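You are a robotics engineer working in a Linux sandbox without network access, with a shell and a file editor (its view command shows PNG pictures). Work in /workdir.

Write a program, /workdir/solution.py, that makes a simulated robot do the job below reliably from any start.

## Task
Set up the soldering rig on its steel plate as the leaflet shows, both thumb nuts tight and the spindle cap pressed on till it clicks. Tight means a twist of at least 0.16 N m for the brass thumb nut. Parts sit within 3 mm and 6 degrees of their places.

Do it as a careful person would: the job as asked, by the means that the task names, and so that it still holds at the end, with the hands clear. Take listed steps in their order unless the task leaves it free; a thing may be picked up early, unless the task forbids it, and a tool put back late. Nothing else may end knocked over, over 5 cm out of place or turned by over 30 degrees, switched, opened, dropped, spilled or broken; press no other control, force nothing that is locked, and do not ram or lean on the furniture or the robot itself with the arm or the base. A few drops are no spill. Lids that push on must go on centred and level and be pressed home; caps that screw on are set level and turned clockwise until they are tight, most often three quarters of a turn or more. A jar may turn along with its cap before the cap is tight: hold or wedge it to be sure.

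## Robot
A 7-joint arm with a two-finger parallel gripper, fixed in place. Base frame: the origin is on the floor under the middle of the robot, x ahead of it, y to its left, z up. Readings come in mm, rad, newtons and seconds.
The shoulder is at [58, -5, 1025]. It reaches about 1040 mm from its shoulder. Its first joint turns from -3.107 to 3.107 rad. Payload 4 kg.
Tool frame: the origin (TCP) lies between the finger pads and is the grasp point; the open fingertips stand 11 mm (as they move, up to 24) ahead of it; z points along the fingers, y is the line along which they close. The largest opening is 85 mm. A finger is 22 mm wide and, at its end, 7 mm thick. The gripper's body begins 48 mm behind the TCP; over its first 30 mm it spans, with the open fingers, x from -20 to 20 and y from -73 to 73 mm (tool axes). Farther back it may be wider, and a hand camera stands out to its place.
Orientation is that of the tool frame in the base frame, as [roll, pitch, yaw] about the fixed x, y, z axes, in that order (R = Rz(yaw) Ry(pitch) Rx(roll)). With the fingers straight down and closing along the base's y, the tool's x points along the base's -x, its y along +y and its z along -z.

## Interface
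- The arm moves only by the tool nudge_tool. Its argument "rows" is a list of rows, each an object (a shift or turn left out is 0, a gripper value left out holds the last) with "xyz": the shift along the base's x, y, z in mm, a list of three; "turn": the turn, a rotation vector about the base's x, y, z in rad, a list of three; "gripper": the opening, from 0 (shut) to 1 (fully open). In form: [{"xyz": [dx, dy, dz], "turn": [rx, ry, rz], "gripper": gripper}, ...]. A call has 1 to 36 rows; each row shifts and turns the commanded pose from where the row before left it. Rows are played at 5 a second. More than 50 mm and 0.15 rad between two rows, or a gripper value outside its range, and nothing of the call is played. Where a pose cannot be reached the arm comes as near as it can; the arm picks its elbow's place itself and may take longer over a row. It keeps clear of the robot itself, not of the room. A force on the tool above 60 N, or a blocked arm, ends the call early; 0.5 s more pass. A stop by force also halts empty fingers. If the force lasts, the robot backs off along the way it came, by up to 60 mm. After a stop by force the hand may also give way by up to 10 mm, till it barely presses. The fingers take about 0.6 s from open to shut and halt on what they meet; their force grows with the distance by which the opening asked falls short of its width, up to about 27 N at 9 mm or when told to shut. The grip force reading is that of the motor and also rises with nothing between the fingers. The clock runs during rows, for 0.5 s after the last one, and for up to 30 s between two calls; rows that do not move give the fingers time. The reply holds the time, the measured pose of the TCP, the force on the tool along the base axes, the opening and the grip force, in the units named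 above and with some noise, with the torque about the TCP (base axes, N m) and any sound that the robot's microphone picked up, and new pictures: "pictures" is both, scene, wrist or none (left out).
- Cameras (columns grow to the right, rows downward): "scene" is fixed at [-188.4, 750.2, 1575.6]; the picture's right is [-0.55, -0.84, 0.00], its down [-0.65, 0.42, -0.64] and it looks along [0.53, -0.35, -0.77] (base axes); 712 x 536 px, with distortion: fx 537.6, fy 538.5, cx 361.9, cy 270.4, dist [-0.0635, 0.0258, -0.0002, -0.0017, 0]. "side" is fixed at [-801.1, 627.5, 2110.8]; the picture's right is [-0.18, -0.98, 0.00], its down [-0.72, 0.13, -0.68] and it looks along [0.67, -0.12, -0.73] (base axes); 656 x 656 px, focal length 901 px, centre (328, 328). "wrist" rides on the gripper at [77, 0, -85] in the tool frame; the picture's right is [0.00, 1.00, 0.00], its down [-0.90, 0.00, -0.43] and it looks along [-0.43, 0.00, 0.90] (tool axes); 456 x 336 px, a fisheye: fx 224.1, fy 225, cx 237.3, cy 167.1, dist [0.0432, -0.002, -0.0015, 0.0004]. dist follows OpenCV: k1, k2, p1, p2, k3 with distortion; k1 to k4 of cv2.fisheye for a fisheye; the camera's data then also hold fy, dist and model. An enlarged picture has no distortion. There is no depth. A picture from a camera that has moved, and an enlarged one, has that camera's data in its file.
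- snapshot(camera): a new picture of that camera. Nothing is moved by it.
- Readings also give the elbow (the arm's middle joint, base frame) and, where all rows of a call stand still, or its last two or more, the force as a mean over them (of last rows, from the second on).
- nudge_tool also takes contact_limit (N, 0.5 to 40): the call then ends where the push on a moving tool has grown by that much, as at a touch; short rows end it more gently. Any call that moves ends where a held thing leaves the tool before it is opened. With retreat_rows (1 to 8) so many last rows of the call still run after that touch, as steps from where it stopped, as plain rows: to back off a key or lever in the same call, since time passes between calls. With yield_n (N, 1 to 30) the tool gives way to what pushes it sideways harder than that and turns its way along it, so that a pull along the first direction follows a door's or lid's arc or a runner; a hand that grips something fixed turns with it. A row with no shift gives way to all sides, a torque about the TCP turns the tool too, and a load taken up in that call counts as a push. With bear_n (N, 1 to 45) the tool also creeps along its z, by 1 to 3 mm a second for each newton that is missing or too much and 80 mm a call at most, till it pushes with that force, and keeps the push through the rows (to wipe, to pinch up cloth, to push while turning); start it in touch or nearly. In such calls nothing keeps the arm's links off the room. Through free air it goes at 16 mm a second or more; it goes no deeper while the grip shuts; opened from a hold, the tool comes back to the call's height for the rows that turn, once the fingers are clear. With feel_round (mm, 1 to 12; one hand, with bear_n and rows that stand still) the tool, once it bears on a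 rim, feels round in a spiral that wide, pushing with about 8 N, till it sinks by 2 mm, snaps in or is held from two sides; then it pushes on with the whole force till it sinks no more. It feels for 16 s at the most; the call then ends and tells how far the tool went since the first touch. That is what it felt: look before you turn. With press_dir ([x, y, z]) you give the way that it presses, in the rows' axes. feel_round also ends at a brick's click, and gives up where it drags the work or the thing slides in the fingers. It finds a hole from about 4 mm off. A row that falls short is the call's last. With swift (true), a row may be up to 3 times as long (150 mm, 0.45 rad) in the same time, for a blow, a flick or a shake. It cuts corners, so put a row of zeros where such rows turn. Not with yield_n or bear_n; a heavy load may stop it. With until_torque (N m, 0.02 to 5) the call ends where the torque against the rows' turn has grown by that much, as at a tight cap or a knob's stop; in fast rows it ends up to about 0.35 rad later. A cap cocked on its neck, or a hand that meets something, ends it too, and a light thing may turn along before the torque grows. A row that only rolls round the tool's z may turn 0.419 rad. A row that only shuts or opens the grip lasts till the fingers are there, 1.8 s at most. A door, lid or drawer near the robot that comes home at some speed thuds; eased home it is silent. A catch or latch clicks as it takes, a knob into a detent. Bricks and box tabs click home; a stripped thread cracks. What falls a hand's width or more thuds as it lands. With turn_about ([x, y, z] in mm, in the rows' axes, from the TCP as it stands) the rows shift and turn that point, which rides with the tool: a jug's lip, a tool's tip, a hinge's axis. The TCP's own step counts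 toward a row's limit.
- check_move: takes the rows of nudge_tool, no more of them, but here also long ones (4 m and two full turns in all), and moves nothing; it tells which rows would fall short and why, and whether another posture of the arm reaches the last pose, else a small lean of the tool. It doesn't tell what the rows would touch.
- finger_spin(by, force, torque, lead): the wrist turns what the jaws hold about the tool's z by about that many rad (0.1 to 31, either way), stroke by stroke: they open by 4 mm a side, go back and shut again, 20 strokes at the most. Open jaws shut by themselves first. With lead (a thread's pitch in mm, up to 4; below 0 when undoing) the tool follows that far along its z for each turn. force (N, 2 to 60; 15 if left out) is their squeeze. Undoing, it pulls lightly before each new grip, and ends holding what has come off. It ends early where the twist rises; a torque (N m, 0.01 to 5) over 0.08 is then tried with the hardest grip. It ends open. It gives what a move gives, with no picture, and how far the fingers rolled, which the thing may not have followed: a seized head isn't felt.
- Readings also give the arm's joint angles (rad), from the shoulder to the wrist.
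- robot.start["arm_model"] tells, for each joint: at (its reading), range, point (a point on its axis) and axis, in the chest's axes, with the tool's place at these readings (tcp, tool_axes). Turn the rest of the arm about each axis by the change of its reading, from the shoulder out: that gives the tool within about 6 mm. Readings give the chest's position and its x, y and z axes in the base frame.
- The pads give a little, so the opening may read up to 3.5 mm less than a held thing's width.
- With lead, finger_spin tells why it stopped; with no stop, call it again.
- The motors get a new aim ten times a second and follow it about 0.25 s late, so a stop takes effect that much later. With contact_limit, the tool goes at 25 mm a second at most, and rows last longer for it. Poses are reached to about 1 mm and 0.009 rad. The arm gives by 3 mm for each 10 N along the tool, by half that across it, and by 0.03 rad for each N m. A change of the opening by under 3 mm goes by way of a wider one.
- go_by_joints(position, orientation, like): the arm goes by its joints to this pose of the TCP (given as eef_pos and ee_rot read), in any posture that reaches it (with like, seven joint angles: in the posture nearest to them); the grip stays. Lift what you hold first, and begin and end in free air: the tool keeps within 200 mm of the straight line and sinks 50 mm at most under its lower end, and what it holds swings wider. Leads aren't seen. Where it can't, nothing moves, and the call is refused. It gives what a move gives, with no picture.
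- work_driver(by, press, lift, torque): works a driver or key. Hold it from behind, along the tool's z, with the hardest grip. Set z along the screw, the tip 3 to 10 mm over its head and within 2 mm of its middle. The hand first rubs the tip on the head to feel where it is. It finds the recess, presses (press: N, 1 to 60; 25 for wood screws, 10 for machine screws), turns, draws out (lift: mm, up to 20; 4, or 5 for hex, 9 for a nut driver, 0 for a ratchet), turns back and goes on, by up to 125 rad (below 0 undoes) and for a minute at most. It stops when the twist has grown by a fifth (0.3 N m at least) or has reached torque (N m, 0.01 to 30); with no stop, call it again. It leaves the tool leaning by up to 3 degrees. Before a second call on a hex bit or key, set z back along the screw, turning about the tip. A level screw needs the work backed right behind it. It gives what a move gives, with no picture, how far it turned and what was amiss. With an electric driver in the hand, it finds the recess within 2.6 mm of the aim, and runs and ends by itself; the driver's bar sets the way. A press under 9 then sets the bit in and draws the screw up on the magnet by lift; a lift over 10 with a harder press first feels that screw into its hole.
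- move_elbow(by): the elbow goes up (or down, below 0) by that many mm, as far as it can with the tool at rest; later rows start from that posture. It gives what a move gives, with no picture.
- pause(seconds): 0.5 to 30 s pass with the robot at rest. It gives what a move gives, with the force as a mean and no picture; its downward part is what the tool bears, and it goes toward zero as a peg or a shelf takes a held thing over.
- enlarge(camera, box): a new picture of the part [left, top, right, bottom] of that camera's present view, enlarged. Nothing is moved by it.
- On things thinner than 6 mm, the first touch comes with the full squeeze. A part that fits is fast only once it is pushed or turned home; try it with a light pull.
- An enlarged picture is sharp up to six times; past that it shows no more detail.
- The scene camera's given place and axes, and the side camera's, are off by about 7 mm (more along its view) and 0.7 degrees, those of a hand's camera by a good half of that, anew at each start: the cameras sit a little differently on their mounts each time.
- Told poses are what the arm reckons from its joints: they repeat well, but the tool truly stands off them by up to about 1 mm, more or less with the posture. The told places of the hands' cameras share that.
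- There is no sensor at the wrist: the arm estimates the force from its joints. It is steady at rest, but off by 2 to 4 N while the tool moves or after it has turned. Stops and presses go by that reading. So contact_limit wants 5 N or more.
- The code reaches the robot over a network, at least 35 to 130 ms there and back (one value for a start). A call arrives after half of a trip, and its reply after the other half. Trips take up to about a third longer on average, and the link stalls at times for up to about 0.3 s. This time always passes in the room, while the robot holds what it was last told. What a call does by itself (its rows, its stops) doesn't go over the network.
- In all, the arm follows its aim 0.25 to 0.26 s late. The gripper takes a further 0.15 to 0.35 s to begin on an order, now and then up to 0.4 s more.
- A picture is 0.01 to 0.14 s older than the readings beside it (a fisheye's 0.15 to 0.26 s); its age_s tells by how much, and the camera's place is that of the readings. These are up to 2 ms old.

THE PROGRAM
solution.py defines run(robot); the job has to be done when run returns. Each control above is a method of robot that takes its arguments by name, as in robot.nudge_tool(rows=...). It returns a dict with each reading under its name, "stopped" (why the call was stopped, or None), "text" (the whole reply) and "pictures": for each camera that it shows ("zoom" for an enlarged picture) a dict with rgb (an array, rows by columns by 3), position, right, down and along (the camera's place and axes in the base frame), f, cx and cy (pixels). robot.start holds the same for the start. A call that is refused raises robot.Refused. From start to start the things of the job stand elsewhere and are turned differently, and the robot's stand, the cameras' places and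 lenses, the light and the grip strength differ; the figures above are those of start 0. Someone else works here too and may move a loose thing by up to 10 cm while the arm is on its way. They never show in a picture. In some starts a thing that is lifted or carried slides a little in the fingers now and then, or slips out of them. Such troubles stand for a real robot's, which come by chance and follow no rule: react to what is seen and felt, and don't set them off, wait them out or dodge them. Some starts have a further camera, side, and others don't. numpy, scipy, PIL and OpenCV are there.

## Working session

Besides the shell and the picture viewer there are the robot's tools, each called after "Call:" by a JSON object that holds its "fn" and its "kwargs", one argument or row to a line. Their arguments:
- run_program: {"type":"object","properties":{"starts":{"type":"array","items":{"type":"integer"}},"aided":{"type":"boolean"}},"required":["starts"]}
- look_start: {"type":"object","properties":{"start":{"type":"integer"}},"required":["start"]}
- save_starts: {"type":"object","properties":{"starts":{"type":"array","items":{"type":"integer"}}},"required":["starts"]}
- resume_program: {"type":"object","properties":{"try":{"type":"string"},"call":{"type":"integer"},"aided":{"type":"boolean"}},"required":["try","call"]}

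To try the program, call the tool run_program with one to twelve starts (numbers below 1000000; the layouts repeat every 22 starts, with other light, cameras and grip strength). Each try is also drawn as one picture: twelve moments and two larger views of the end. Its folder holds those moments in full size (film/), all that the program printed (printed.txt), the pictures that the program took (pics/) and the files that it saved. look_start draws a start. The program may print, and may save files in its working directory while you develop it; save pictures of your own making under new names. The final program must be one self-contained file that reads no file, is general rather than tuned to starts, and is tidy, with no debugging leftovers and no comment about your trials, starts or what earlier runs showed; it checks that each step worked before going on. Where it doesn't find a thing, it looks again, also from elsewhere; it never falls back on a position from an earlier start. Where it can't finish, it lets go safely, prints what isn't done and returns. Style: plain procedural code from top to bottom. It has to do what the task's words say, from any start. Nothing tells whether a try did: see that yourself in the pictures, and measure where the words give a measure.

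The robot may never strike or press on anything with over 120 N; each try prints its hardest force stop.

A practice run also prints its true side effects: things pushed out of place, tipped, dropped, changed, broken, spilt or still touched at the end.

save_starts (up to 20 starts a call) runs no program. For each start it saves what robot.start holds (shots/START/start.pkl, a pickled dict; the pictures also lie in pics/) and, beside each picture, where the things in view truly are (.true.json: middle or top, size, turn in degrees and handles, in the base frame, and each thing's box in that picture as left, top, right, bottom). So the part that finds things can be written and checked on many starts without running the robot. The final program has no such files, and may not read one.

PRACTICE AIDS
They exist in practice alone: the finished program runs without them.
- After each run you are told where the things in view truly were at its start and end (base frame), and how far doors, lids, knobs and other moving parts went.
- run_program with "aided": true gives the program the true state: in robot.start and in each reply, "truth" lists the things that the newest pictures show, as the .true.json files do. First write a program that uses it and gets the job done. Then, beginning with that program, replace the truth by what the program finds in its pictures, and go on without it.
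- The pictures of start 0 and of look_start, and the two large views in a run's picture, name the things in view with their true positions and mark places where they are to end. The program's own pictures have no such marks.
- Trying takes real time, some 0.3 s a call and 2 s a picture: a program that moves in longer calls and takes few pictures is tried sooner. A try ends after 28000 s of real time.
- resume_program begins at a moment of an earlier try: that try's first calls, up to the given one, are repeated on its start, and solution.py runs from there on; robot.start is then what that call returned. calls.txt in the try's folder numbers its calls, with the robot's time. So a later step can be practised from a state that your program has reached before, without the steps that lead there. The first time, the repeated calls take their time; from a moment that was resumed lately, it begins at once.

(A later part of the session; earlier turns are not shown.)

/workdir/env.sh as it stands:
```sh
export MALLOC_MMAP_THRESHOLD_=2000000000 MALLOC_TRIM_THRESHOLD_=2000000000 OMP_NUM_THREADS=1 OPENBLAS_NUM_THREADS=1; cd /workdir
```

```bash
. /workdir/env.sh; cat src/40_find.py src/50_room.py
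```

```text
# ---------------------------------------------------------------- finding things

def table_colour(rgb):
    """The colour of the brightest wide patches of a picture."""
    small = cv2.resize(rgb, None, fx=0.25, fy=0.25, interpolation=cv2.INTER_AREA).astype(np.float32)
    darkest = cv2.erode(small.min(2), np.ones((5, 5)))
    return np.median(small[darkest >= 0.93 * np.percentile(darkest, 92)], 0)


def tones(view, blur):
    """A picture's brightness, red over green and blue over green against the table's, as logarithms."""
    white = now["white"] * np.clip(table_colour(view["rgb"]).sum() / now["white"].sum(), 0.8, 1.25)
    tone = np.log(cv2.GaussianBlur(view["rgb"].astype(np.float32), (0, 0), blur) / white.astype(np.float32) + 0.05)
    return tone.mean(2), tone[..., 0] - tone[..., 1], tone[..., 2] - tone[..., 1]


def layers(view):
    """Maps from 0 to 255 of each colour, of bare ground, of edges near by, and of edges in eight directions."""
    if "layers" not in view:
        light, red, blue = tones(view, 1.2)
        colours = {name: np.exp(-0.5 * ((light - l) / play) ** 2
                                - 0.5 * ((red - r) ** 2 + (blue - b) ** 2) / (0.045 + 0.25 * np.hypot(r, b)) ** 2)
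                   for name, (l, r, b, play) in COLOURS.items()}
        colours["brass"] = np.maximum(colours["brass"], 0.8 * colours["glare"])
        across, down, grain = view["slopes"]
        whole = (across ** 2 + down ** 2).sum(2) + 1e-9
        pixels = np.stack(np.meshgrid(*map(np.arange, whole.shape[::-1])), -1)
        edges = []
        for angle in np.arange(8) * np.pi / 8:
            way = np.array([np.cos(angle), np.sin(angle)], np.float32)
            slope = ((across * way[0] + down * way[1]) ** 2).sum(2)
            ridge = np.maximum(np.sqrt(slope) - np.sqrt(np.maximum(*(sample(slope, pixels + k * way) for k in (3, -3)))), 0)
            plain = (slope / whole) ** 4 * ridge ** 2 / (ridge ** 2 + grain ** 2)
            edges.append(cv2.GaussianBlur(cv2.dilate(plain, np.ones((3, 3))), (0, 0), 1.0))
        busy = cv2.dilate(np.max(edges, 0), np.ones((9, 9)))
        ground = np.maximum(colours["table"], colours["wood"])
        view["layers"] = (255 * np.stack([*colours.values(), ground, busy, *edges], -1)).astype(np.uint8)
    return view["layers"]


def camera(view):
    """From the base frame to the frame of the camera that took the view."""
    return inv(view["told"] @ now["mount error"])


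def colour_spots(shape, turn, count):
    """Spots spread over the upper faces of a turned shape: (points, colours)."""
    share = shape["area"] * np.clip(shape["normal"] @ turn[2, :3] + 0.5, 0, 1)
    share *= shape["colour"] != LAYER["any"]
    face = np.searchsorted(np.cumsum(share) / share.sum(), (np.arange(count) + 0.5) / count)
    mix = np.random.default_rng(0).dirichlet([1, 1, 1], count)
    return apply(turn, (shape["tri"][face] * mix[..., None]).sum(1)), shape["colour"][face]


def read_off(view, places, points, layer):
    """For each place, the sum of the layers' values at these offsets from it, and how many were in the picture."""
    T = camera(view)
    pixels = project(view, apply(T, places).astype(np.float32)[:, None] + (points @ T[:3, :3].T).astype(np.float32))
    inside = in_picture(view, pixels, 0)
    u, v = (np.rint(pixels).astype(np.int32) * inside[..., None]).transpose(2, 0, 1)
    return (layers(view)[v, u, layer] * inside).sum(1) / 255, inside.sum(1)


def likely_places(views, shape, turn, grid, floor):
    """How well each place suits a part, whichever way it points: its colours, on bare ground, with edges near."""
    points, colours = colour_spots(shape, turn, 100)
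    radius = norm(apply(turn, shape["corners"])[:, :2], axis=1).max()
    core = np.nonzero(norm(points[:, :2], axis=1) < max(1.1 * np.ptp(points[:, :2], axis=0).min() / 2, 6))[0]
    core = core[np.linspace(0, len(core) - 1, 12).astype(int)]
    halo = ring(radius + 8, radius + 8, radius + 8, 0)[1::3]
    sums = np.zeros((3, 2, len(grid)))
    for view in views:
        near = in_picture(view, project(view, apply(camera(view), grid)), 0)
        for k, probe in enumerate(((points[core], colours[core]), (halo, LAYER[floor]), (points[core], LAYER["busy"]))):
            sums[k][:, near] += read_off(view, grid[near], *probe)
    colour, ground, busy = sums[:, 0] / (sums[:, 1] + 2)
    return colour * (0.15 + ground) * (0.1 + busy if radius < 30 else 1)


def rough_scores(views, shape, turn, places, floor):
    """How well the pictures suit the colours and the edges of a turned shape at each place."""
    spots, colours = colour_spots(shape, turn, 50)
    corners = apply(turn, shape["corners"])
    ways = ring(1, 1, 1, 0)[1::2]
    halo = corners[(ways @ corners.T).argmax(1)] * [1, 1, 0] + 7 * ways
    sums = np.zeros((3, 2, len(places)))
    for view in views:
        pixels = project(view, apply(camera(view), places))
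        tiles = np.where(in_picture(view, pixels, -20), (pixels + 20) // 125 @ [1, 10], -1)
        for tile in np.unique(tiles[tiles >= 0]):
            near = tiles == tile
            middle = places[near].mean(0)
            T = camera(view) @ moved(turn, middle)
            points, _, normals, weight = edge_points(view, shape, T, 90)
            shows = unhidden(apply(camera(view), np.r_[spots, halo] + middle), [(shape, T)])
            way = np.rint(np.arctan2(normals[:, 1], normals[:, 0]) * 8 / np.pi).astype(int) % 8
            probes = ((spots[shows[:50]], colours[shows[:50]]), (halo[shows[50:]], LAYER[floor]),
                      (apply(turn, points[weight > 0.5]), LAYER["edges"] + way[weight > 0.5]))
            for k, probe in enumerate(probes):
                sums[k][:, near] += read_off(view, places[near], *probe)
    colour, ground, edges = sums[:, 0] / (sums[:, 1] + 4)
    return colour * (0.3 + 0.7 * ground) * edges ** 2


def guesses(views, name, turns, middle, radius, floors, count):
    """Rough poses at which the pictures speak for a part, the likeliest first. A floor is a height and a colour."""
    shape = SHAPES[name]
    size = np.ptp(shape["corners"], axis=0)[:2].min()
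    span = np.arange(-radius, radius, np.clip(size / 14, 2.5, 5))
    level = np.stack(np.meshgrid(span + middle[0], span + middle[1], TABLE), -1).reshape(-1, 3)
    if "room" in now:
        level = level[room_at("remoteness", *level.T[:2]) < size / 2 + 22]
    for thing in loose():
        level = level[~within(level, corners_of(thing), 0)]
    likely = np.array([likely_places(views, shape, turns[0], level + [0, 0, z], floor) for z, floor in floors])
    least = max(np.sort(likely, None)[-min(max(60000 // len(turns), 4000), likely.size)], 0.25 * likely.max())
    grids = [level[merit > least] + [0, 0, z] for merit, (z, _) in zip(likely, floors)]
    scores = np.array([np.concatenate([rough_scores(views, shape, turn, grid, floor) for grid, (_, floor) in zip(grids, floors)])
                       for turn in turns])
    grid, best, score = np.concatenate(grids), scores.argmax(0), scores.max(0)
    found = []
    while len(found) < count and score.max(initial=0) > 0.003:
        k = score.argmax()
        guess = dict(name=name, pose=moved(turns[best[k]], grid[k]))
        found += [guess["pose"]] * (not any(overlap(guess, other) for other in things if other["name"] != name or name != "plate"))
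        score[norm((grid - grid[k])[:, :2], axis=1) < 0.7 * size] = 0
    return found


def resting(shape, turn):
    """The turned shape, set down on z = 0 with its middle over the origin."""
    corners = apply(turn, shape["corners"])
    return moved(turn, -np.r_[(corners.max(0) + corners.min(0))[:2] / 2, corners[:, 2].min()])


def upright_turns(name):
    shape, repeats = SHAPES[name], SYMMETRY[name]
    count = int(np.clip(0.7 * norm(np.ptp(shape["corners"], axis=0)[:2]), 24, 72)) // repeats if repeats else 1
    return [resting(shape, flat(0, 0, 0, 2 * np.pi * k / count / max(repeats, 1))) for k in range(count)]


def toppled_turns(name):
    tips = [(0, k * np.pi / 4, 0) for k in (1, 2, 3, 4)] if SYMMETRY[name] == 0 else [(k * np.pi / 2, 0, 0) for k in (1, 2, 3)]
    return [resting(SHAPES[name], flat(0, 0, 0, yaw) @ pose(turn=tip))
            for tip in tips for yaw in np.arange(24) * np.pi / 12 if SYMMETRY[name] or tip[1] < 3 or yaw == 0]


def corners_of(thing):
    return apply(thing["pose"], SHAPES[thing["name"]]["corners"])


def covers(view, skip):
    """The fingers and the things that stand on the plate, which may hide others: meshes in the camera's frame."""
    bodies = [(name, view["hand"] @ pad_pose(view["width"], side)) for name in ("pad", "finger") for side in (1, -1)]
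    bodies += [(thing["name"], thing["pose"]) for thing in things
               if all(thing is not other for other in skip) and ("seat" in thing or "held" in thing)]
    return [(SHAPES[name], camera(view) @ T) for name, T in bodies]


def refine(views, some, spread, blurs, frame=np.eye(4)):
    """Move some things, as one, to where they suit the pictures best.

    Spread is the play of the first of them: three shifts and three turns along the frame's axes.
    """
    first = inv(frame) @ some[0]["pose"]

    def change(x):
        return frame @ moved(first, x[:3], x[3:]) @ inv(frame @ first)

    terms = [(view, SHAPES[thing["name"]], lambda x, C=camera(view), T=thing["pose"]: C @ change(x) @ T,
              [(SHAPES[other["name"]], camera(view) @ other["pose"]) for other in some if other is not thing]
              + covers(view, some)) for view in views for thing in some
             if in_picture(view, project(view, apply(camera(view), thing["pose"][:3, 3])), -250)]
    best = change(fit(terms, np.maximum(spread, 1e-4), blurs))
    for thing in some:
        thing["pose"] = best @ thing["pose"]


def agreement(views, thing):
    """How far the pictures' edges and colours bear out a thing's pose, from 0 to 1."""
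    shape = SHAPES[thing["name"]]
    spots, colours = colour_spots(shape, thing["pose"], 150)
    edges, colour = np.zeros(2), np.zeros(2)
    for view in views:
        T, others = camera(view) @ thing["pose"], covers(view, [thing])
        share, count = support(view, shape, T, others)
        if count:
            edges += share * count, count
            shows = unhidden(apply(camera(view), spots), [(shape, T), *others])
            colour += np.ravel(read_off(view, np.zeros((1, 3)), spots[shows], colours[shows]))
    thing["why"] = (edges[0] / (edges[1] + 20), colour[0] / (colour[1] + 5)) #D
    return (edges[0] / (edges[1] + 20)) ** 2 * np.sqrt(colour[0] / (colour[1] + 5))


def spill(views, thing):
    """How much of a thing's main colour goes on beyond its outline, as it does where the match is something larger."""
    shape, sums = SHAPES[thing["name"]], np.zeros((2, 2))
    layer = np.bincount(shape["colour"], shape["area"]).argmax()
    for view in views:
        corners = apply(camera(view), corners_of(thing))
        hull = cv2.convexHull(project(view, corners).astype(np.float32))[:, 0]
        if in_picture(view, hull).all():
            inside = cv2.fillConvexPoly(np.zeros(view["rgb"].shape[:2], np.uint8), hull.round().astype(np.int32), 1)
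            away = signed_distance(inside) * corners[:, 2].mean() / view["f"]
            for k, zone in enumerate(((away > 2) & (away < 5), away < 0)):
                sums[k] += layers(view)[zone, layer].sum(), zone.sum()
    beyond, on_it = sums[:, 0] / (sums[:, 1] + 1)
    return beyond / (on_it + 1)


# ---------------------------------------------------------------- what stands in the hand's way

RAY_STEP, RING_STEP = 0.003, 2.0
LEVELS = np.r_[-1, np.arange(0, 60, 1.0), np.arange(60, 120, 5), np.arange(120, 400, 20)]


def disc(size):
    return cv2.getStructuringElement(cv2.MORPH_ELLIPSE, (size, size))


def grown(mask, size):
    return cv2.dilate(mask.astype(np.uint8), disc(size)) > 0


def opened(mask, size):
    return cv2.morphologyEx(mask.astype(np.uint8), cv2.MORPH_OPEN, disc(size)) > 0


def outline_of(view, some):
    """The pixels that these things cover, with a margin."""
    covered = np.zeros(view["rgb"].shape[:2], np.uint8)
    for thing in some:
        corners = project(view, apply(camera(view) @ thing["pose"], SHAPES[thing["name"]]["corners"]))
        cv2.fillConvexPoly(covered, cv2.convexHull(corners.clip(-2000, 2000).astype(np.int32)), 1)
    return grown(covered, 17)


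def within(places, points, margin):
    """Which places lie inside the convex outline of these points, seen from above."""
    sides = ConvexHull(points[:, :2]).equations
    return (places[..., :2] @ sides[:, :2].T + sides[:, 2]).max(-1) < margin


def behind_walls(places, table, wall):
    """Which places lie behind a wall: beyond a straight edge of the table that has the wall's colour next to it."""
    behind = np.zeros(table.shape, bool)
    rim = table & grown(~table, 3) & grown(wall & ~table, 61)
    angles = np.radians(np.arange(0, 360, 0.5))
    ways = np.c_[np.cos(angles), np.sin(angles)]
    farthest = np.percentile(places[table][::40] @ ways.T, 97, axis=0)
    for _ in range(2):
        spots = places[rim & ~grown(behind, 41)]
        counts = np.array([np.histogram(spots @ way, 400, (0, 1200))[0] for way in ways])
        counts *= 3 * np.arange(400) > np.maximum(farthest, 100)[:, None]
        way, step = np.unravel_index(counts.argmax(), counts.shape)
        if counts.max() > 40:
            behind |= places @ ways[way] > 3 * step + 22
    return behind


def map_room(views):
    """Map the height of all that is not a part, on rays from the shoulder: tray, leads, leaflet, box, wall."""
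    angles = now["bearing"] + RAY_STEP * np.arange(-500, 500)[:, None]
    out = RING_STEP * np.arange(600)
    grid = np.stack(np.broadcast_arrays(out * np.cos(angles), out * np.sin(angles), TABLE - SHOULDER[2]), -1) + SHOULDER
    votes = np.zeros((*grid.shape[:2], 4))
    for view in views:
        light, red, _ = tones(view, 3.0)
        calm = cv2.dilate(np.abs(tones(view, 1.2)[0] - light), disc(9)) < 0.035
        known = outline_of(view, things)
        wood, bare = (np.abs(red - 0.21) < 0.11) & (light > -1), (np.abs(red) < 0.04) & (light > -0.8)
        wide = opened(known | wood | bare & calm, 35)
        marks = np.dstack([known | (wood | bare) & calm, wide, wood & ~known, (np.abs(red + 0.1) < 0.06) & calm & ~known])
        pixels = project(view, apply(camera(view), grid))
        votes += sample(marks.astype(np.uint8), pixels) * in_picture(view, pixels)[..., None]
    plain, wide, wood, wall = (votes > 0).transpose(2, 0, 1)
    _, label, stats, _ = cv2.connectedComponentsWithStats(wide.astype(np.uint8))
    table = label == 1 + stats[1:, cv2.CC_STAT_AREA].argmax()
    behind = behind_walls((grid - SHOULDER)[..., :2], table, wall)
    beyond_front = (np.cumsum(table, 1) > 0) & ~grown(behind, 35)
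    small, big = opened(~plain & beyond_front, 4), opened(~table & beyond_front, 27)
    thickness = cv2.distanceTransform(small.astype(np.uint8), cv2.DIST_L2, 5) * RING_STEP
    run_in = np.cumsum(big, 1)
    run_in -= np.maximum.accumulate(run_in * ~big, 1)
    room = np.max([np.clip(5 * thickness - 20, 7.9, 20) * small, np.maximum(80, 1.9 * RING_STEP * run_in) * big,
                   500 * behind], 0)
    _, label, stats, _ = cv2.connectedComponentsWithStats(opened(wood & table, 3).astype(np.uint8))
    for k in np.nonzero(stats[1:, cv2.CC_STAT_AREA] > 100)[0] + 1:
        tray = within(grid, grid[label == k], 0) if stats[k, cv2.CC_STAT_AREA] > 3000 else label == k
        room = np.maximum(room, 7.9 * tray)
    for corners in now["stands"]:
        room = np.maximum(room, (corners[:, 2].min() - TABLE - 1) * within(grid, corners, -4))
    now.update(room=room, table=table & (room == 0), remoteness=RING_STEP * signed_distance(table))


def room_at(name, x, y):
    """The values of a map of the room at these places."""
    x, y = x - SHOULDER[0], y - SHOULDER[1]
    ray = np.rint(wrap(np.arctan2(y, x) - now["bearing"]) / RAY_STEP).astype(int) + 500
    return now[name][ray.clip(0, 999), np.rint(np.hypot(x, y) / RING_STEP).astype(int).clip(0, 599)]


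def heights_round(middle, half, step, skip=None):
    """The height of everything but one thing above the table, on a square grid round a place."""
    x, y = np.meshgrid(*(m + np.arange(-half, half, step) for m in middle[:2]))
    parts = np.zeros(x.shape, np.float32)
    faces = np.concatenate([apply(thing["pose"], SHAPES[thing["name"]]["tri"]) for thing in things if thing is not skip])
    faces = faces[np.abs(faces[:, :, :2] - middle[:2]).max(2).min(1) < half + 150]
    for face in faces[np.argsort(faces[:, :, 2].max(1))]:
        corners = np.rint((face[:, :2] - middle[:2] + half) / step * 8).astype(np.int32)
        cv2.fillConvexPoly(parts, corners, float(face[:, 2].max() - TABLE), shift=3)
    return np.maximum(parts, room_at("room", x, y))


def signed_distance(solid):
    solid = solid.astype(np.uint8)
    return (np.minimum(cv2.distanceTransform(1 - solid, cv2.DIST_L2, 5), 300)
            - np.minimum(cv2.distanceTransform(solid, cv2.DIST_L2, 5), 300))


def clearance_near(middle, skip=None):
    """A function that tells how far points near a place are, sideways, from what is as high as they are."""
    heights = heights_round(middle, 260, 1.0, skip)
    slices = np.stack([signed_distance(heights > level) for level in LEVELS])

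    def clearance(points):
        column, row = np.moveaxis(np.rint(points[..., :2] - middle[:2] + 260).astype(int).clip(0, 519), -1, 0)
        return slices[np.maximum(np.searchsorted(LEVELS, points[..., 2] - TABLE, "right") - 1, 0), row, column]
    return clearance
```

```bash
. /workdir/env.sh; cat src/55_plan.py src/60_survey.py
```

```text
# ---------------------------------------------------------------- choosing grips and ways

# Where each part is gripped: x along it, the way the fingers close, its width there, the height of the fingertips
# and of the top of the gripped faces above its underside, and how much less this grip is liked.
SITES = {"spacer": [(0, 90, 16, 4, 18, 0)],
         "carrier": [(0, 90, 56, -1.5, 5.8, 0)],
         "board": [(0, 90, 49, -4.2, 1.6, 0)],
         "clamp": [(-5.8, 90, 13.9, 0.6, 7.8, 0), (7, 0, 32, 1, 7.8, 6)],
         "nut": [(0, 90, 24, 3, 12.7, 0)],
         "cradle": [(0, 90, 28, 0.8, 7.8, 0), (0, 0, 80, 0.8, 7.8, 3)],
         "dish": [(0, 90, 54.2, 4.6, 12.5, 0), (0, 0, 54.2, 4.6, 12.5, 0)],
         "jar": [(0, 90, 34.6, 14, 38, 0), (0, 90, 34.6, 24, 38, 0.5)],
         "tin": [(0, 90, 46.2, 9, 22.7, 0)],
         "sponge": [(0, 90, 47, 7.5, 16.5, 0), (0, 0, 47, 7.5, 16.5, 0)],
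         "spindle": [(0, 90, 8, 30, 51, 0)],
         "spool": [(0, 90, 50, 1, 28, 0)],
         "cap": [(0, 90, 18, 3, 12, 0)],
         "iron": [(-27, 90, 19, 3, 13.4, 0), (-45, 90, 19, 3, 13.4, 0.7)]}
# These are brought only to so far above their seats: the board and the sponge, where the fingertips would meet what
# lies round them; the nut and the cap, where screwing and pressing begin.
DROPS = {"board": 3.8, "sponge": 3.5, "nut": 4.8, "cap": 3.4}
TILTS = np.radians(sorted(range(-55, 56, 5), key=abs))
GAPS = (6, 3)


@functools.cache
def hand_points(width):
    """Points on the outside of the hand at this opening, in the tool frame, and the room that each of them wants."""
    tip, y = fingertip(width), width / 2

    def sheet(x, low, high, z, step):
        spans = [np.linspace(a, b, int((b - a) / step) + 2) for a, b in (x, (low, high))]
        return np.stack(np.meshgrid(*spans, z), -1).reshape(-1, 3)

    pads = np.r_[sheet((-9, 9), y, y + 6.6, tip, 7), sheet((-11, 11), y, y + 6.8, [tip - 2, tip - 10], 7)]
    links = np.concatenate([sheet((-13, 13), y + out - 8, y + out, tip - back, 9)
                            for back, out in ((18, 15), (27, 20), (35, 24), (48, 31))])
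    body = np.concatenate([sheet((-20, 20), 0, max(y + 31, 62), [-48, -80], 21), sheet((40, 102), 0, 25, [-70, -125], 21),
                           *(ring(48, 48, 48, z)[:18:3] for z in range(-78, -360, -40))])
    room = np.repeat([3.0, 5.0, 14.0], [len(pads), len(links), len(body)])
    half = np.r_[pads, links, body]
    return np.r_[half, half * [1, -1, 1]], np.r_[room, room]


def lowest(hand, width):
    """The height of the finger pads' lowest corner."""
    corners = itertools.product((-9, 9), (-width / 2, width / 2), [fingertip(width)])
    return apply(hand, list(corners))[:, 2].min()


def grip_at(site, turn, tilt):
    """The hand's pose in a part's frame that grips it at a site, turned about its upright and tilted."""
    x, way, width, tips, top, _ = site
    hand = pose(turn=(0, tilt, 0)) @ DOWN
    pad = apply(hand, np.stack(np.meshgrid(np.arange(-11, 12), 0, fingertip(width) - np.arange(37)), -1).reshape(-1, 3))
    rise = tips - lowest(hand, width)
    touching = pad[pad[:, 2] + rise < top]
    return flat(x, 0, 0, np.radians(way - 90) + turn) @ moved(hand, (-touching[:, 0].mean(), 0, rise))


def spread_out(hands, points):
    """The places of points on the hand, for each of these hand poses."""
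    return points @ hands[:, :3, :3].transpose(0, 2, 1) + hands[:, None, :3, 3]


def trouble(hands, width, gap, clearance):
    """How badly these hand poses suit the arm and what stands round them; from 10 on they will not do."""
    points, room = map(np.concatenate, zip(hand_points(min(width + 2 * gap, 85)), hand_points(width)))
    spots = spread_out(hands, points)
    spots[..., 2] += 3.8 - 0.76 * room
    short = np.clip(1 - clearance(spots) / room, 0, 3).max(1)
    high = hands.copy()
    high[:, 2, 3] = np.maximum(high[:, 2, 3] + 50, TABLE + 110)
    effort = np.maximum(strain(hands), strain(high))
    return 6 * short ** 3 + effort ** 2 + 50 * np.maximum(effort - 1, 0) + 10 * (effort > 1)


def alike(name, T):
    """All poses in which a part stands as it does at T."""
    count = SYMMETRY[name] or 72
    return np.array([T @ flat(0, 0, 0, 2 * np.pi * k / count) for k in range(count)])


def way_to_pick(thing, grip, width, clearance):
    """The best use of a grip on a thing as it lies: its cost, the hand's pose, the thing's pose in the hand."""
    poses = alike(thing["name"], thing["pose"])
    if thing["name"] in ("spacer", "spool"):
        poses = np.r_[poses, poses @ pose((0, 0, SHAPES[thing["name"]]["corners"][:, 2].max()), (np.pi, 0, 0))]
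    hands = poses @ grip
    level = (np.abs(hands[:, 2, 1]) < 0.12) & (hands[:, 2, 2] < -0.55)
    if not level.any():
        return dict(cost=np.inf)
    poses, hands, rises = poses[level], hands[level], 0
    if lean_of(thing["pose"]) > 0.2:
        floor = max(corners_of(thing)[:, 2].min(), TABLE)
        rises = np.maximum(floor + 1 - np.array([lowest(hand, width) for hand in hands]), 0)
    hands[:, 2, 3] += rises
    costs = np.array([trouble(hands, width, gap, clearance) + (gap < 6) * 0.4 for gap in GAPS])
    costs += 3 * (1 - hands[:, 2, 2] ** 2) + (rises / 4) ** 2
    gap, k = np.unravel_index(costs.argmin(), costs.shape)
    return dict(cost=costs.min(), hand=hands[k], held=inv(hands[k]) @ poses[k], width=width, gap=GAPS[gap])


def free_spot(thing):
    """A clear piece of table within easy reach, on which a thing can be set down to be gripped anew."""
    middle = stance(now["bearing"], 520, 0, 0)[:3, 3]
    x, y = np.meshgrid(*(m + np.arange(-400, 400, 4.0) for m in middle[:2]))
    free = 4 * signed_distance((heights_round(middle, 400, 4.0, thing) > 0) | ~room_at("table", x, y))
    high = 4 * signed_distance(room_at("room", x, y) > 50)
    merit = np.minimum(free, 55) + 0.3 * np.minimum(high, 150) - 0.1 * np.abs(distance_out((x, y)) - 520)
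    return np.array([x.flat[merit.argmax()], y.flat[merit.argmax()], TABLE])


def spare_places(thing, turn=np.eye(4)):
    """The poses in which a thing, turned so, can be set down on a free spot."""
    spot, rest = free_spot(thing), resting(SHAPES[thing["name"]], turn)
    return np.array([flat(*spot, yaw) @ rest for yaw in np.arange(72) * np.pi / 36])


def way_to_put(goals, held, width, clearance):
    """The best of these goals for a thing that is held so: its cost and the goal, raised where the fingers need it."""
    hands = goals @ inv(held)
    if hands[0, 2, 2] > -0.55:
        return np.inf, None
    raised = max(TABLE + 0.7 - lowest(hands[0], width), 0)
    costs = trouble(pose((0, 0, raised)) @ hands, width, 3, clearance)
    return costs.min() + raised, pose((0, 0, raised)) @ goals[costs.argmin()]


def plan_move(thing, seat):
    """The best grip for taking a thing to its seat; or, if none serves for both ends, to a free spot on the table."""
    name, best = thing["name"], dict(cost=np.inf)
    at_pick = clearance_near(thing["pose"][:3, 3], thing)
    upright = lean_of(thing["pose"]) < 0.2
    for detour in (0, 5):
        if detour > best["cost"] or (detour and best["cost"] < 40 and (name == "board" or "set aside" in thing)):
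            break
        goals = spare_places(thing) if detour else alike(name, moved(seat, (0, 0, DROPS.get(name, 0))))
        at_goal = clearance_near(goals[0, :3, 3], thing)
        dislike_of_tilt = 0.3
        if name == "nut" and not detour:
            dislike_of_tilt = 20 if strain(goals @ grip_at(SITES[name][0], 0, 0)).min() < 1 or not upright else 1
        for tilt, site, turn in itertools.product(TILTS, SITES[name], (0, np.pi) if SYMMETRY[name] else (0,)):
            cost = detour + site[5] + 3 * tilt ** 2 + (tilt != 0) * dislike_of_tilt
            pick = way_to_pick(thing, grip_at(site, turn, tilt), site[2], at_pick) if cost < best["cost"] else best
            if cost + pick["cost"] < best["cost"]:
                more, goal = way_to_put(goals, pick["held"], site[2], at_goal)
                if cost + pick["cost"] + more < best["cost"]:
                    best = dict(pick, cost=cost + pick["cost"] + more, goal=goal, direct=not detour)
    return best


def route(goal, step):
    """The lowest clear way from above the hand's pose to above the goal, as poses about a step apart."""
    points = hand_points(round(now["width"]))[0]
    held = [thing for thing in things if "held" in thing]
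    for thing in held:
        points = np.r_[points, apply(thing["held"], SHAPES[thing["name"]]["corners"][::3])]
    middle = stance(now["bearing"], 550, 0, 0)[:3, 3]
    heights = cv2.dilate(heights_round(middle, 750, 3.0, *held).astype(np.float32), disc(7))
    a, b = stance_of(now["hand"]), stance_of(goal)

    def way(turning_place, level, step):
        ends = np.maximum([a, b], np.where(np.arange(6) == 2, level, -np.inf))
        between = [np.r_[turning_place, ends[:, 2].mean(), end[3:]] for end in ends] if turning_place else []
        return np.array(swing([ends[0], *between, ends[1]], step))

    least, best = np.inf, None
    places = [(), a[:2], b[:2], (a + b)[:2] / 2, (now["bearing"], 520), ((a[0] + b[0]) / 2, 520)]
    for rise, place in itertools.product((0, 15, 30, 45, 65, 90, 130, 180), map(tuple, places)):
        if rise < least:
            hands = way(place, min(a[2], b[2]) + rise, 15)
            spots = spread_out(hands, points)
            column, row = np.moveaxis(((spots[..., :2] - middle[:2] + 750) / 3).round().astype(int).clip(0, 499), -1, 0)
            cost = (rise + len(hands) + 20 * (spots[..., 2] < TABLE + 12 + heights[row, column]).sum()
                    + 3000 * max(strain(hands).max() - 1, 0))
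            if cost < least:
                least, best = cost, (place, min(a[2], b[2]) + rise)
    now["route cost"] = least #D
    return way(*best, step)


def travel(robot, goal):
    """Go up, over and down to a pose. Tells whether the hand got there."""
    step = 30 if any("held" in thing for thing in things) else 45
    over = route(goal, step)
    if now["route cost"] > 200: say("  route cost", now["route cost"]) #D
    if over[0][2, 3] > now["hand"][2, 3] + 3 and not play(robot, straight(now["hand"], over[0], step)):
        return False
    return (play(robot, rows_along(over)) and play(robot, straight(now["hand"], goal, step), rest=2)
            and norm((now["hand"] - goal)[:3, 3]) < 6)


# ---------------------------------------------------------------- surveying the table

KIT = ["spacer", "spacer", "carrier", "board", "clamp", "clamp", "nut", "nut", "cradle", "dish", "jar", "tin", "sponge",
       "spindle", "spool", "cap", "iron"]
# Bearing from the middle of the work place (degrees), distance out, and tilt (degrees) of the hand for a survey.
STATIONS = [(-12, 460, -22), (-8, 600, 0), (8, 500, 0), (24, 600, 0), (40, 540, 0)]
# These parts wait on stands: their heights, and the colour round them.
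STANDS = {"carrier": (14, "ground"), "board": (16, "wood"), "clamp": (13, "wood")}
SMALL = ("nut", "spacer", "cap")
SURVEY_HEIGHT = 1060.0
COARSE, FINE = (3, 2, 1.3, 0.9, 0.6, 0.5), (2, 1.3, 0.9, 0.6, 0.4, 0.3, 0.2)
ASIDES = (0, 6, -8, 25)
# Scores from which a part counts as seen, and from which a place is worth a closer look.
PLAUSIBLE, WORTH_A_LOOK = 0.13, 0.05


def survey(robot, aside):
    """Pictures of the whole work place from high above."""
    views = []
    for offset, out, tilt in STATIONS:
        way = now["bearing"] + np.radians(offset + aside)
        goal = stance(way, out, SURVEY_HEIGHT, -np.pi / 2, np.radians(tilt))
        if "room" not in now and (now["joints"][1] < 0 or abs(now["joints"][2]) > 1.5):
            unfold(robot, goal)
        if "room" in now:
            travel(robot, goal)
        else:
            play(robot, rows_along(swing([stance_of(now["hand"]), stance_of(goal)], 45)), rest=2)
        left, right = (-20, -360) if tilt else (160, -140)
        for r in (330, 570, 810):
            corners = [(r + k, y, TABLE) for k in (-150, 150) for y in (left, right)]
            views.append(look(robot, apply(flat(*SHOULDER[:2], 0, way), corners)))
    return views


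def look_at_fingers(robot):
    views = []
    for width in (49, 85):
        set_opening(robot, width)
        tip = fingertip(width)
        corners = itertools.product((-14, 14), (-width / 2 - 10, width / 2 + 10), (tip - 40, tip + 3))
        views.append(look(robot, apply(now["hand"], list(corners))))
    return views


def calibrate(finger_views, views=(), plate=None):
    """Find how the camera sits on the hand, from the finger pads and from the plate as seen from several places."""
    def mount(x):
        return pose(x[:3], x[3:6])

    terms = [(view, SHAPES["pad"], lambda x, w=view["width"], side=side: inv(CAMERA_MOUNT @ mount(x)) @ pad_pose(w + x[6], side), ())
             for view in finger_views for side in (1, -1)]
    terms += [(view, SHAPES["plate"], lambda x, T=view["told"]: inv(T @ mount(x)) @ moved(plate["pose"], x[7:10], (0, 0, x[10])), ())
              for view in views]
    x = fit(terms, np.array([5, 5, 5, 0.007, 0.007, 0.007, 0.15, 4, 4, 0.7, 0.02]), (6, 4, 3, 2, 1.5, 1, 0.7, 0.5, 0.3, 0.2))
    now["mount error"] = mount(x)
    if plate:
        plate["pose"] = moved(plate["pose"], x[7:10], (0, 0, x[10]))


def play_of(thing, shift):
    """How far a loose thing's pose may be off: one that stands upright stays so, and at its height."""
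    if lean_of(thing["pose"]) > 0.05:
        return shift, shift, 3, 0.3, 0.3, 0.2
    return shift, shift, 0.5, 0, 0, 0.1 * (SYMMETRY[thing["name"]] > 0)


def score_of(views, thing):
    """A thing's agreement with the pictures. A small toppled part must also not be a piece of something else."""
    doubtful = lean_of(thing["pose"]) > 0.2 and thing["name"] in SMALL
    thing["spill"] = spill(views, thing) if doubtful else 0 #D
    return agreement(views, thing) * (np.exp(-12 * max(spill(views, thing) - 0.06, 0)) if doubtful else 1)


def candidates(views, name, middle, radius, floors, toppled=False):
    """Poses at which the pictures show a part, each with its score."""
    turns = toppled_turns(name) if toppled else upright_turns(name)
    small = np.ptp(SHAPES[name]["corners"], axis=0)[:2].max() < 35
    found = []
    for T in guesses(views, name, turns, middle, radius, floors, 6 if small else 3):
        centre = apply(T, SHAPES[name]["corners"]).mean(0)
        for flip in (0, np.pi) if SYMMETRY[name] == 1 and not toppled else (0,):
            thing = dict(name=name, pose=pose(centre, (0, 0, flip)) @ pose(-centre) @ T)
            refine(views, [thing], play_of(thing, 3), (6, 4) * (name == "plate") + COARSE)
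            found.append(dict(thing, score=score_of(views, thing)))
    return found


def middle_of(thing):
    corners = SHAPES[thing["name"]]["corners"]
    return apply(thing["pose"], (corners.max(0) + corners.min(0)) / 2)


def overlap(a, b):
    """Whether the middle of one thing lies within the other."""
    def inside(one, other):
        corners = SHAPES[other["name"]]["corners"]
        spot = apply(inv(other["pose"]), middle_of(one))
        top = PLATE_TOP - 3 if other["name"] == "plate" else corners[:, 2].max()
        return (spot > corners.min(0) - 5).all() and (spot < np.r_[corners.max(0)[:2], top] + 5).all()
    return inside(a, b) or inside(b, a)


def missing():
    names = list(KIT)
    for thing in things[1:]:
        names.remove(thing["name"])
    return names


def loose():
    return [thing for thing in things[1:] if "seat" not in thing and "held" not in thing]


def rig():
    return things[:1] + [thing for thing in things if "seat" in thing]


def forget(thing):
    things[:] = [other for other in things if other is not thing]


def merit_of(thing):
    """A find's score, lessened where it is toppled, hemmed in by clutter, or where a close look found nothing."""
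    merit = thing["score"] * (1 - 0.3 * (lean_of(thing["pose"]) > 0.2) - 0.2 * abs(np.sin(2 * lean_of(thing["pose"]))))
    merit *= 0.5 ** sum(norm(middle_of(thing) - middle_of(other)) < 6 for other in now["refuted"])
    corners, ways = corners_of(thing), ring(1, 1, 1, 0)
    halo = corners[(ways @ corners.T).argmax(1)] + 16 * ways
    merit *= np.mean(room_at("remoteness", *halo.T[:2]) < 10) ** 2
    if "first room" in now and room_at("first room", *middle_of(thing)[:2]) > corners_of(thing)[:, 2].min() - TABLE + 3:
        merit *= 0.5
    return merit


def find_missing(views, middle, radius, least, names=KIT, any_way_up=True, hints=()):
    """Search the pictures for the parts whose places are not known."""
    found = list(hints)
    for name in dict.fromkeys(name for name in missing() if name in names):
        floors = [(0, "ground"), (8, "wood")] + [(PLATE_TOP, "steel")] * ("first room" in now)
        if any_way_up and name not in ("carrier", "board"):
            found += candidates(views, name, middle, radius, floors, toppled=True)
        if name in STANDS:
            floors = [STANDS[name]] + floors * any_way_up
        found += candidates(views, name, middle, radius, floors)
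    merit = merit_of if any_way_up else lambda thing: thing["score"]
    for thing in sorted(found, key=merit, reverse=True):
        if merit(thing) > least and thing["name"] in missing() and not any(overlap(thing, other) for other in things):
            things.append(thing)
            thing["disturbed"] = "first room" in now
            say("found", thing["name"], thing["pose"][:3, 3], np.degrees(lean_of(thing["pose"])), thing["score"], merit_of(thing), true_error(thing)) #D
    DEBUG["found"] = found #D


def best_plate(views, middle, radius):
    found = candidates(views, "plate", middle, radius, [(0, "ground")])
    return max(found, key=lambda thing: thing["score"], default=None)


def get_bearings(robot):
    """Find the plate, the parts and what else stands on the table. Tells whether the plate was found."""
    scene = robot.start["pictures"]["scene"]
    middle = scene["position"] + scene["along"] * (TABLE - scene["position"][2]) / scene["along"][2]
    now.update(bearing=bearing(middle), refuted=[], stands=[], lens=robot.start["pictures"]["wrist"])
    for aside in ASIDES:
        views = survey(robot, aside)
        now["white"] = np.median([table_colour(view["rgb"]) for view in views], 0)
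        finger_views = look_at_fingers(robot)
        calibrate(finger_views)
        plate = best_plate(views, middle, 300)
        if plate:
            calibrate(finger_views, views, plate)
            say("plate", plate["pose"][:3, 3], np.degrees(yaw_of(plate["pose"])), plate["score"], agreement(views, plate)) #D
            if agreement(views, plate) > PLAUSIBLE:
                things.append(plate)
                map_room(views)
                find_missing(views, plate["pose"][:3, 3], 560, PLAUSIBLE, any_way_up=False)
                now["stands"] = [corners_of(thing) for thing in loose() if thing["name"] in STANDS]
                map_room(views)
                if missing():
                    find_missing(views, plate["pose"][:3, 3], 560, WORTH_A_LOOK)
                    map_room(views)
                now["first room"] = now["room"]
                return True
    return False


def rig_support(views):
    """The share of the rig's edges that the pictures confirm."""
    shares, counts = np.transpose([
        support(view, SHAPES[thing["name"]], camera(view) @ thing["pose"], covers(view, [thing]), 0.7)
        for view in views for thing in rig()])
    return shares @ counts / (counts.sum() + 20)


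def look_round(robot, hints=()):
    """Survey the table again: follow the plate if it was moved, and search for the parts that are not where they were."""
    now["surveys"] = now.get("surveys", 0) + 1
    views = survey(robot, ASIDES[now["surveys"] % len(ASIDES)])
    refine(views, rig(), (3, 3, 0.3, 0, 0, 0.02), COARSE)
    say("look round", rig_support(views)) #D
    if rig_support(views) < 0.3:
        plate = best_plate(views, things[0]["pose"][:3, 3], 150)
        if plate and plate["score"] > agreement(views, things[0]):
            change = plate["pose"] @ inv(things[0]["pose"])
            for thing in rig():
                thing["pose"] = change @ thing["pose"]
    for thing in loose():
        refine(views, [thing], play_of(thing, 1), COARSE[2:])
        if agreement(views, thing) < WORTH_A_LOOK:
            say("  gone", thing["name"], agreement(views, thing)) #D
            forget(thing)
    for thing in hints:
        refine(views, [thing], play_of(thing, 1), COARSE[2:])
        thing["score"] = score_of(views, thing)
    find_missing(views, things[0]["pose"][:3, 3], 600, WORTH_A_LOOK, hints=hints)
    map_room(views)
```

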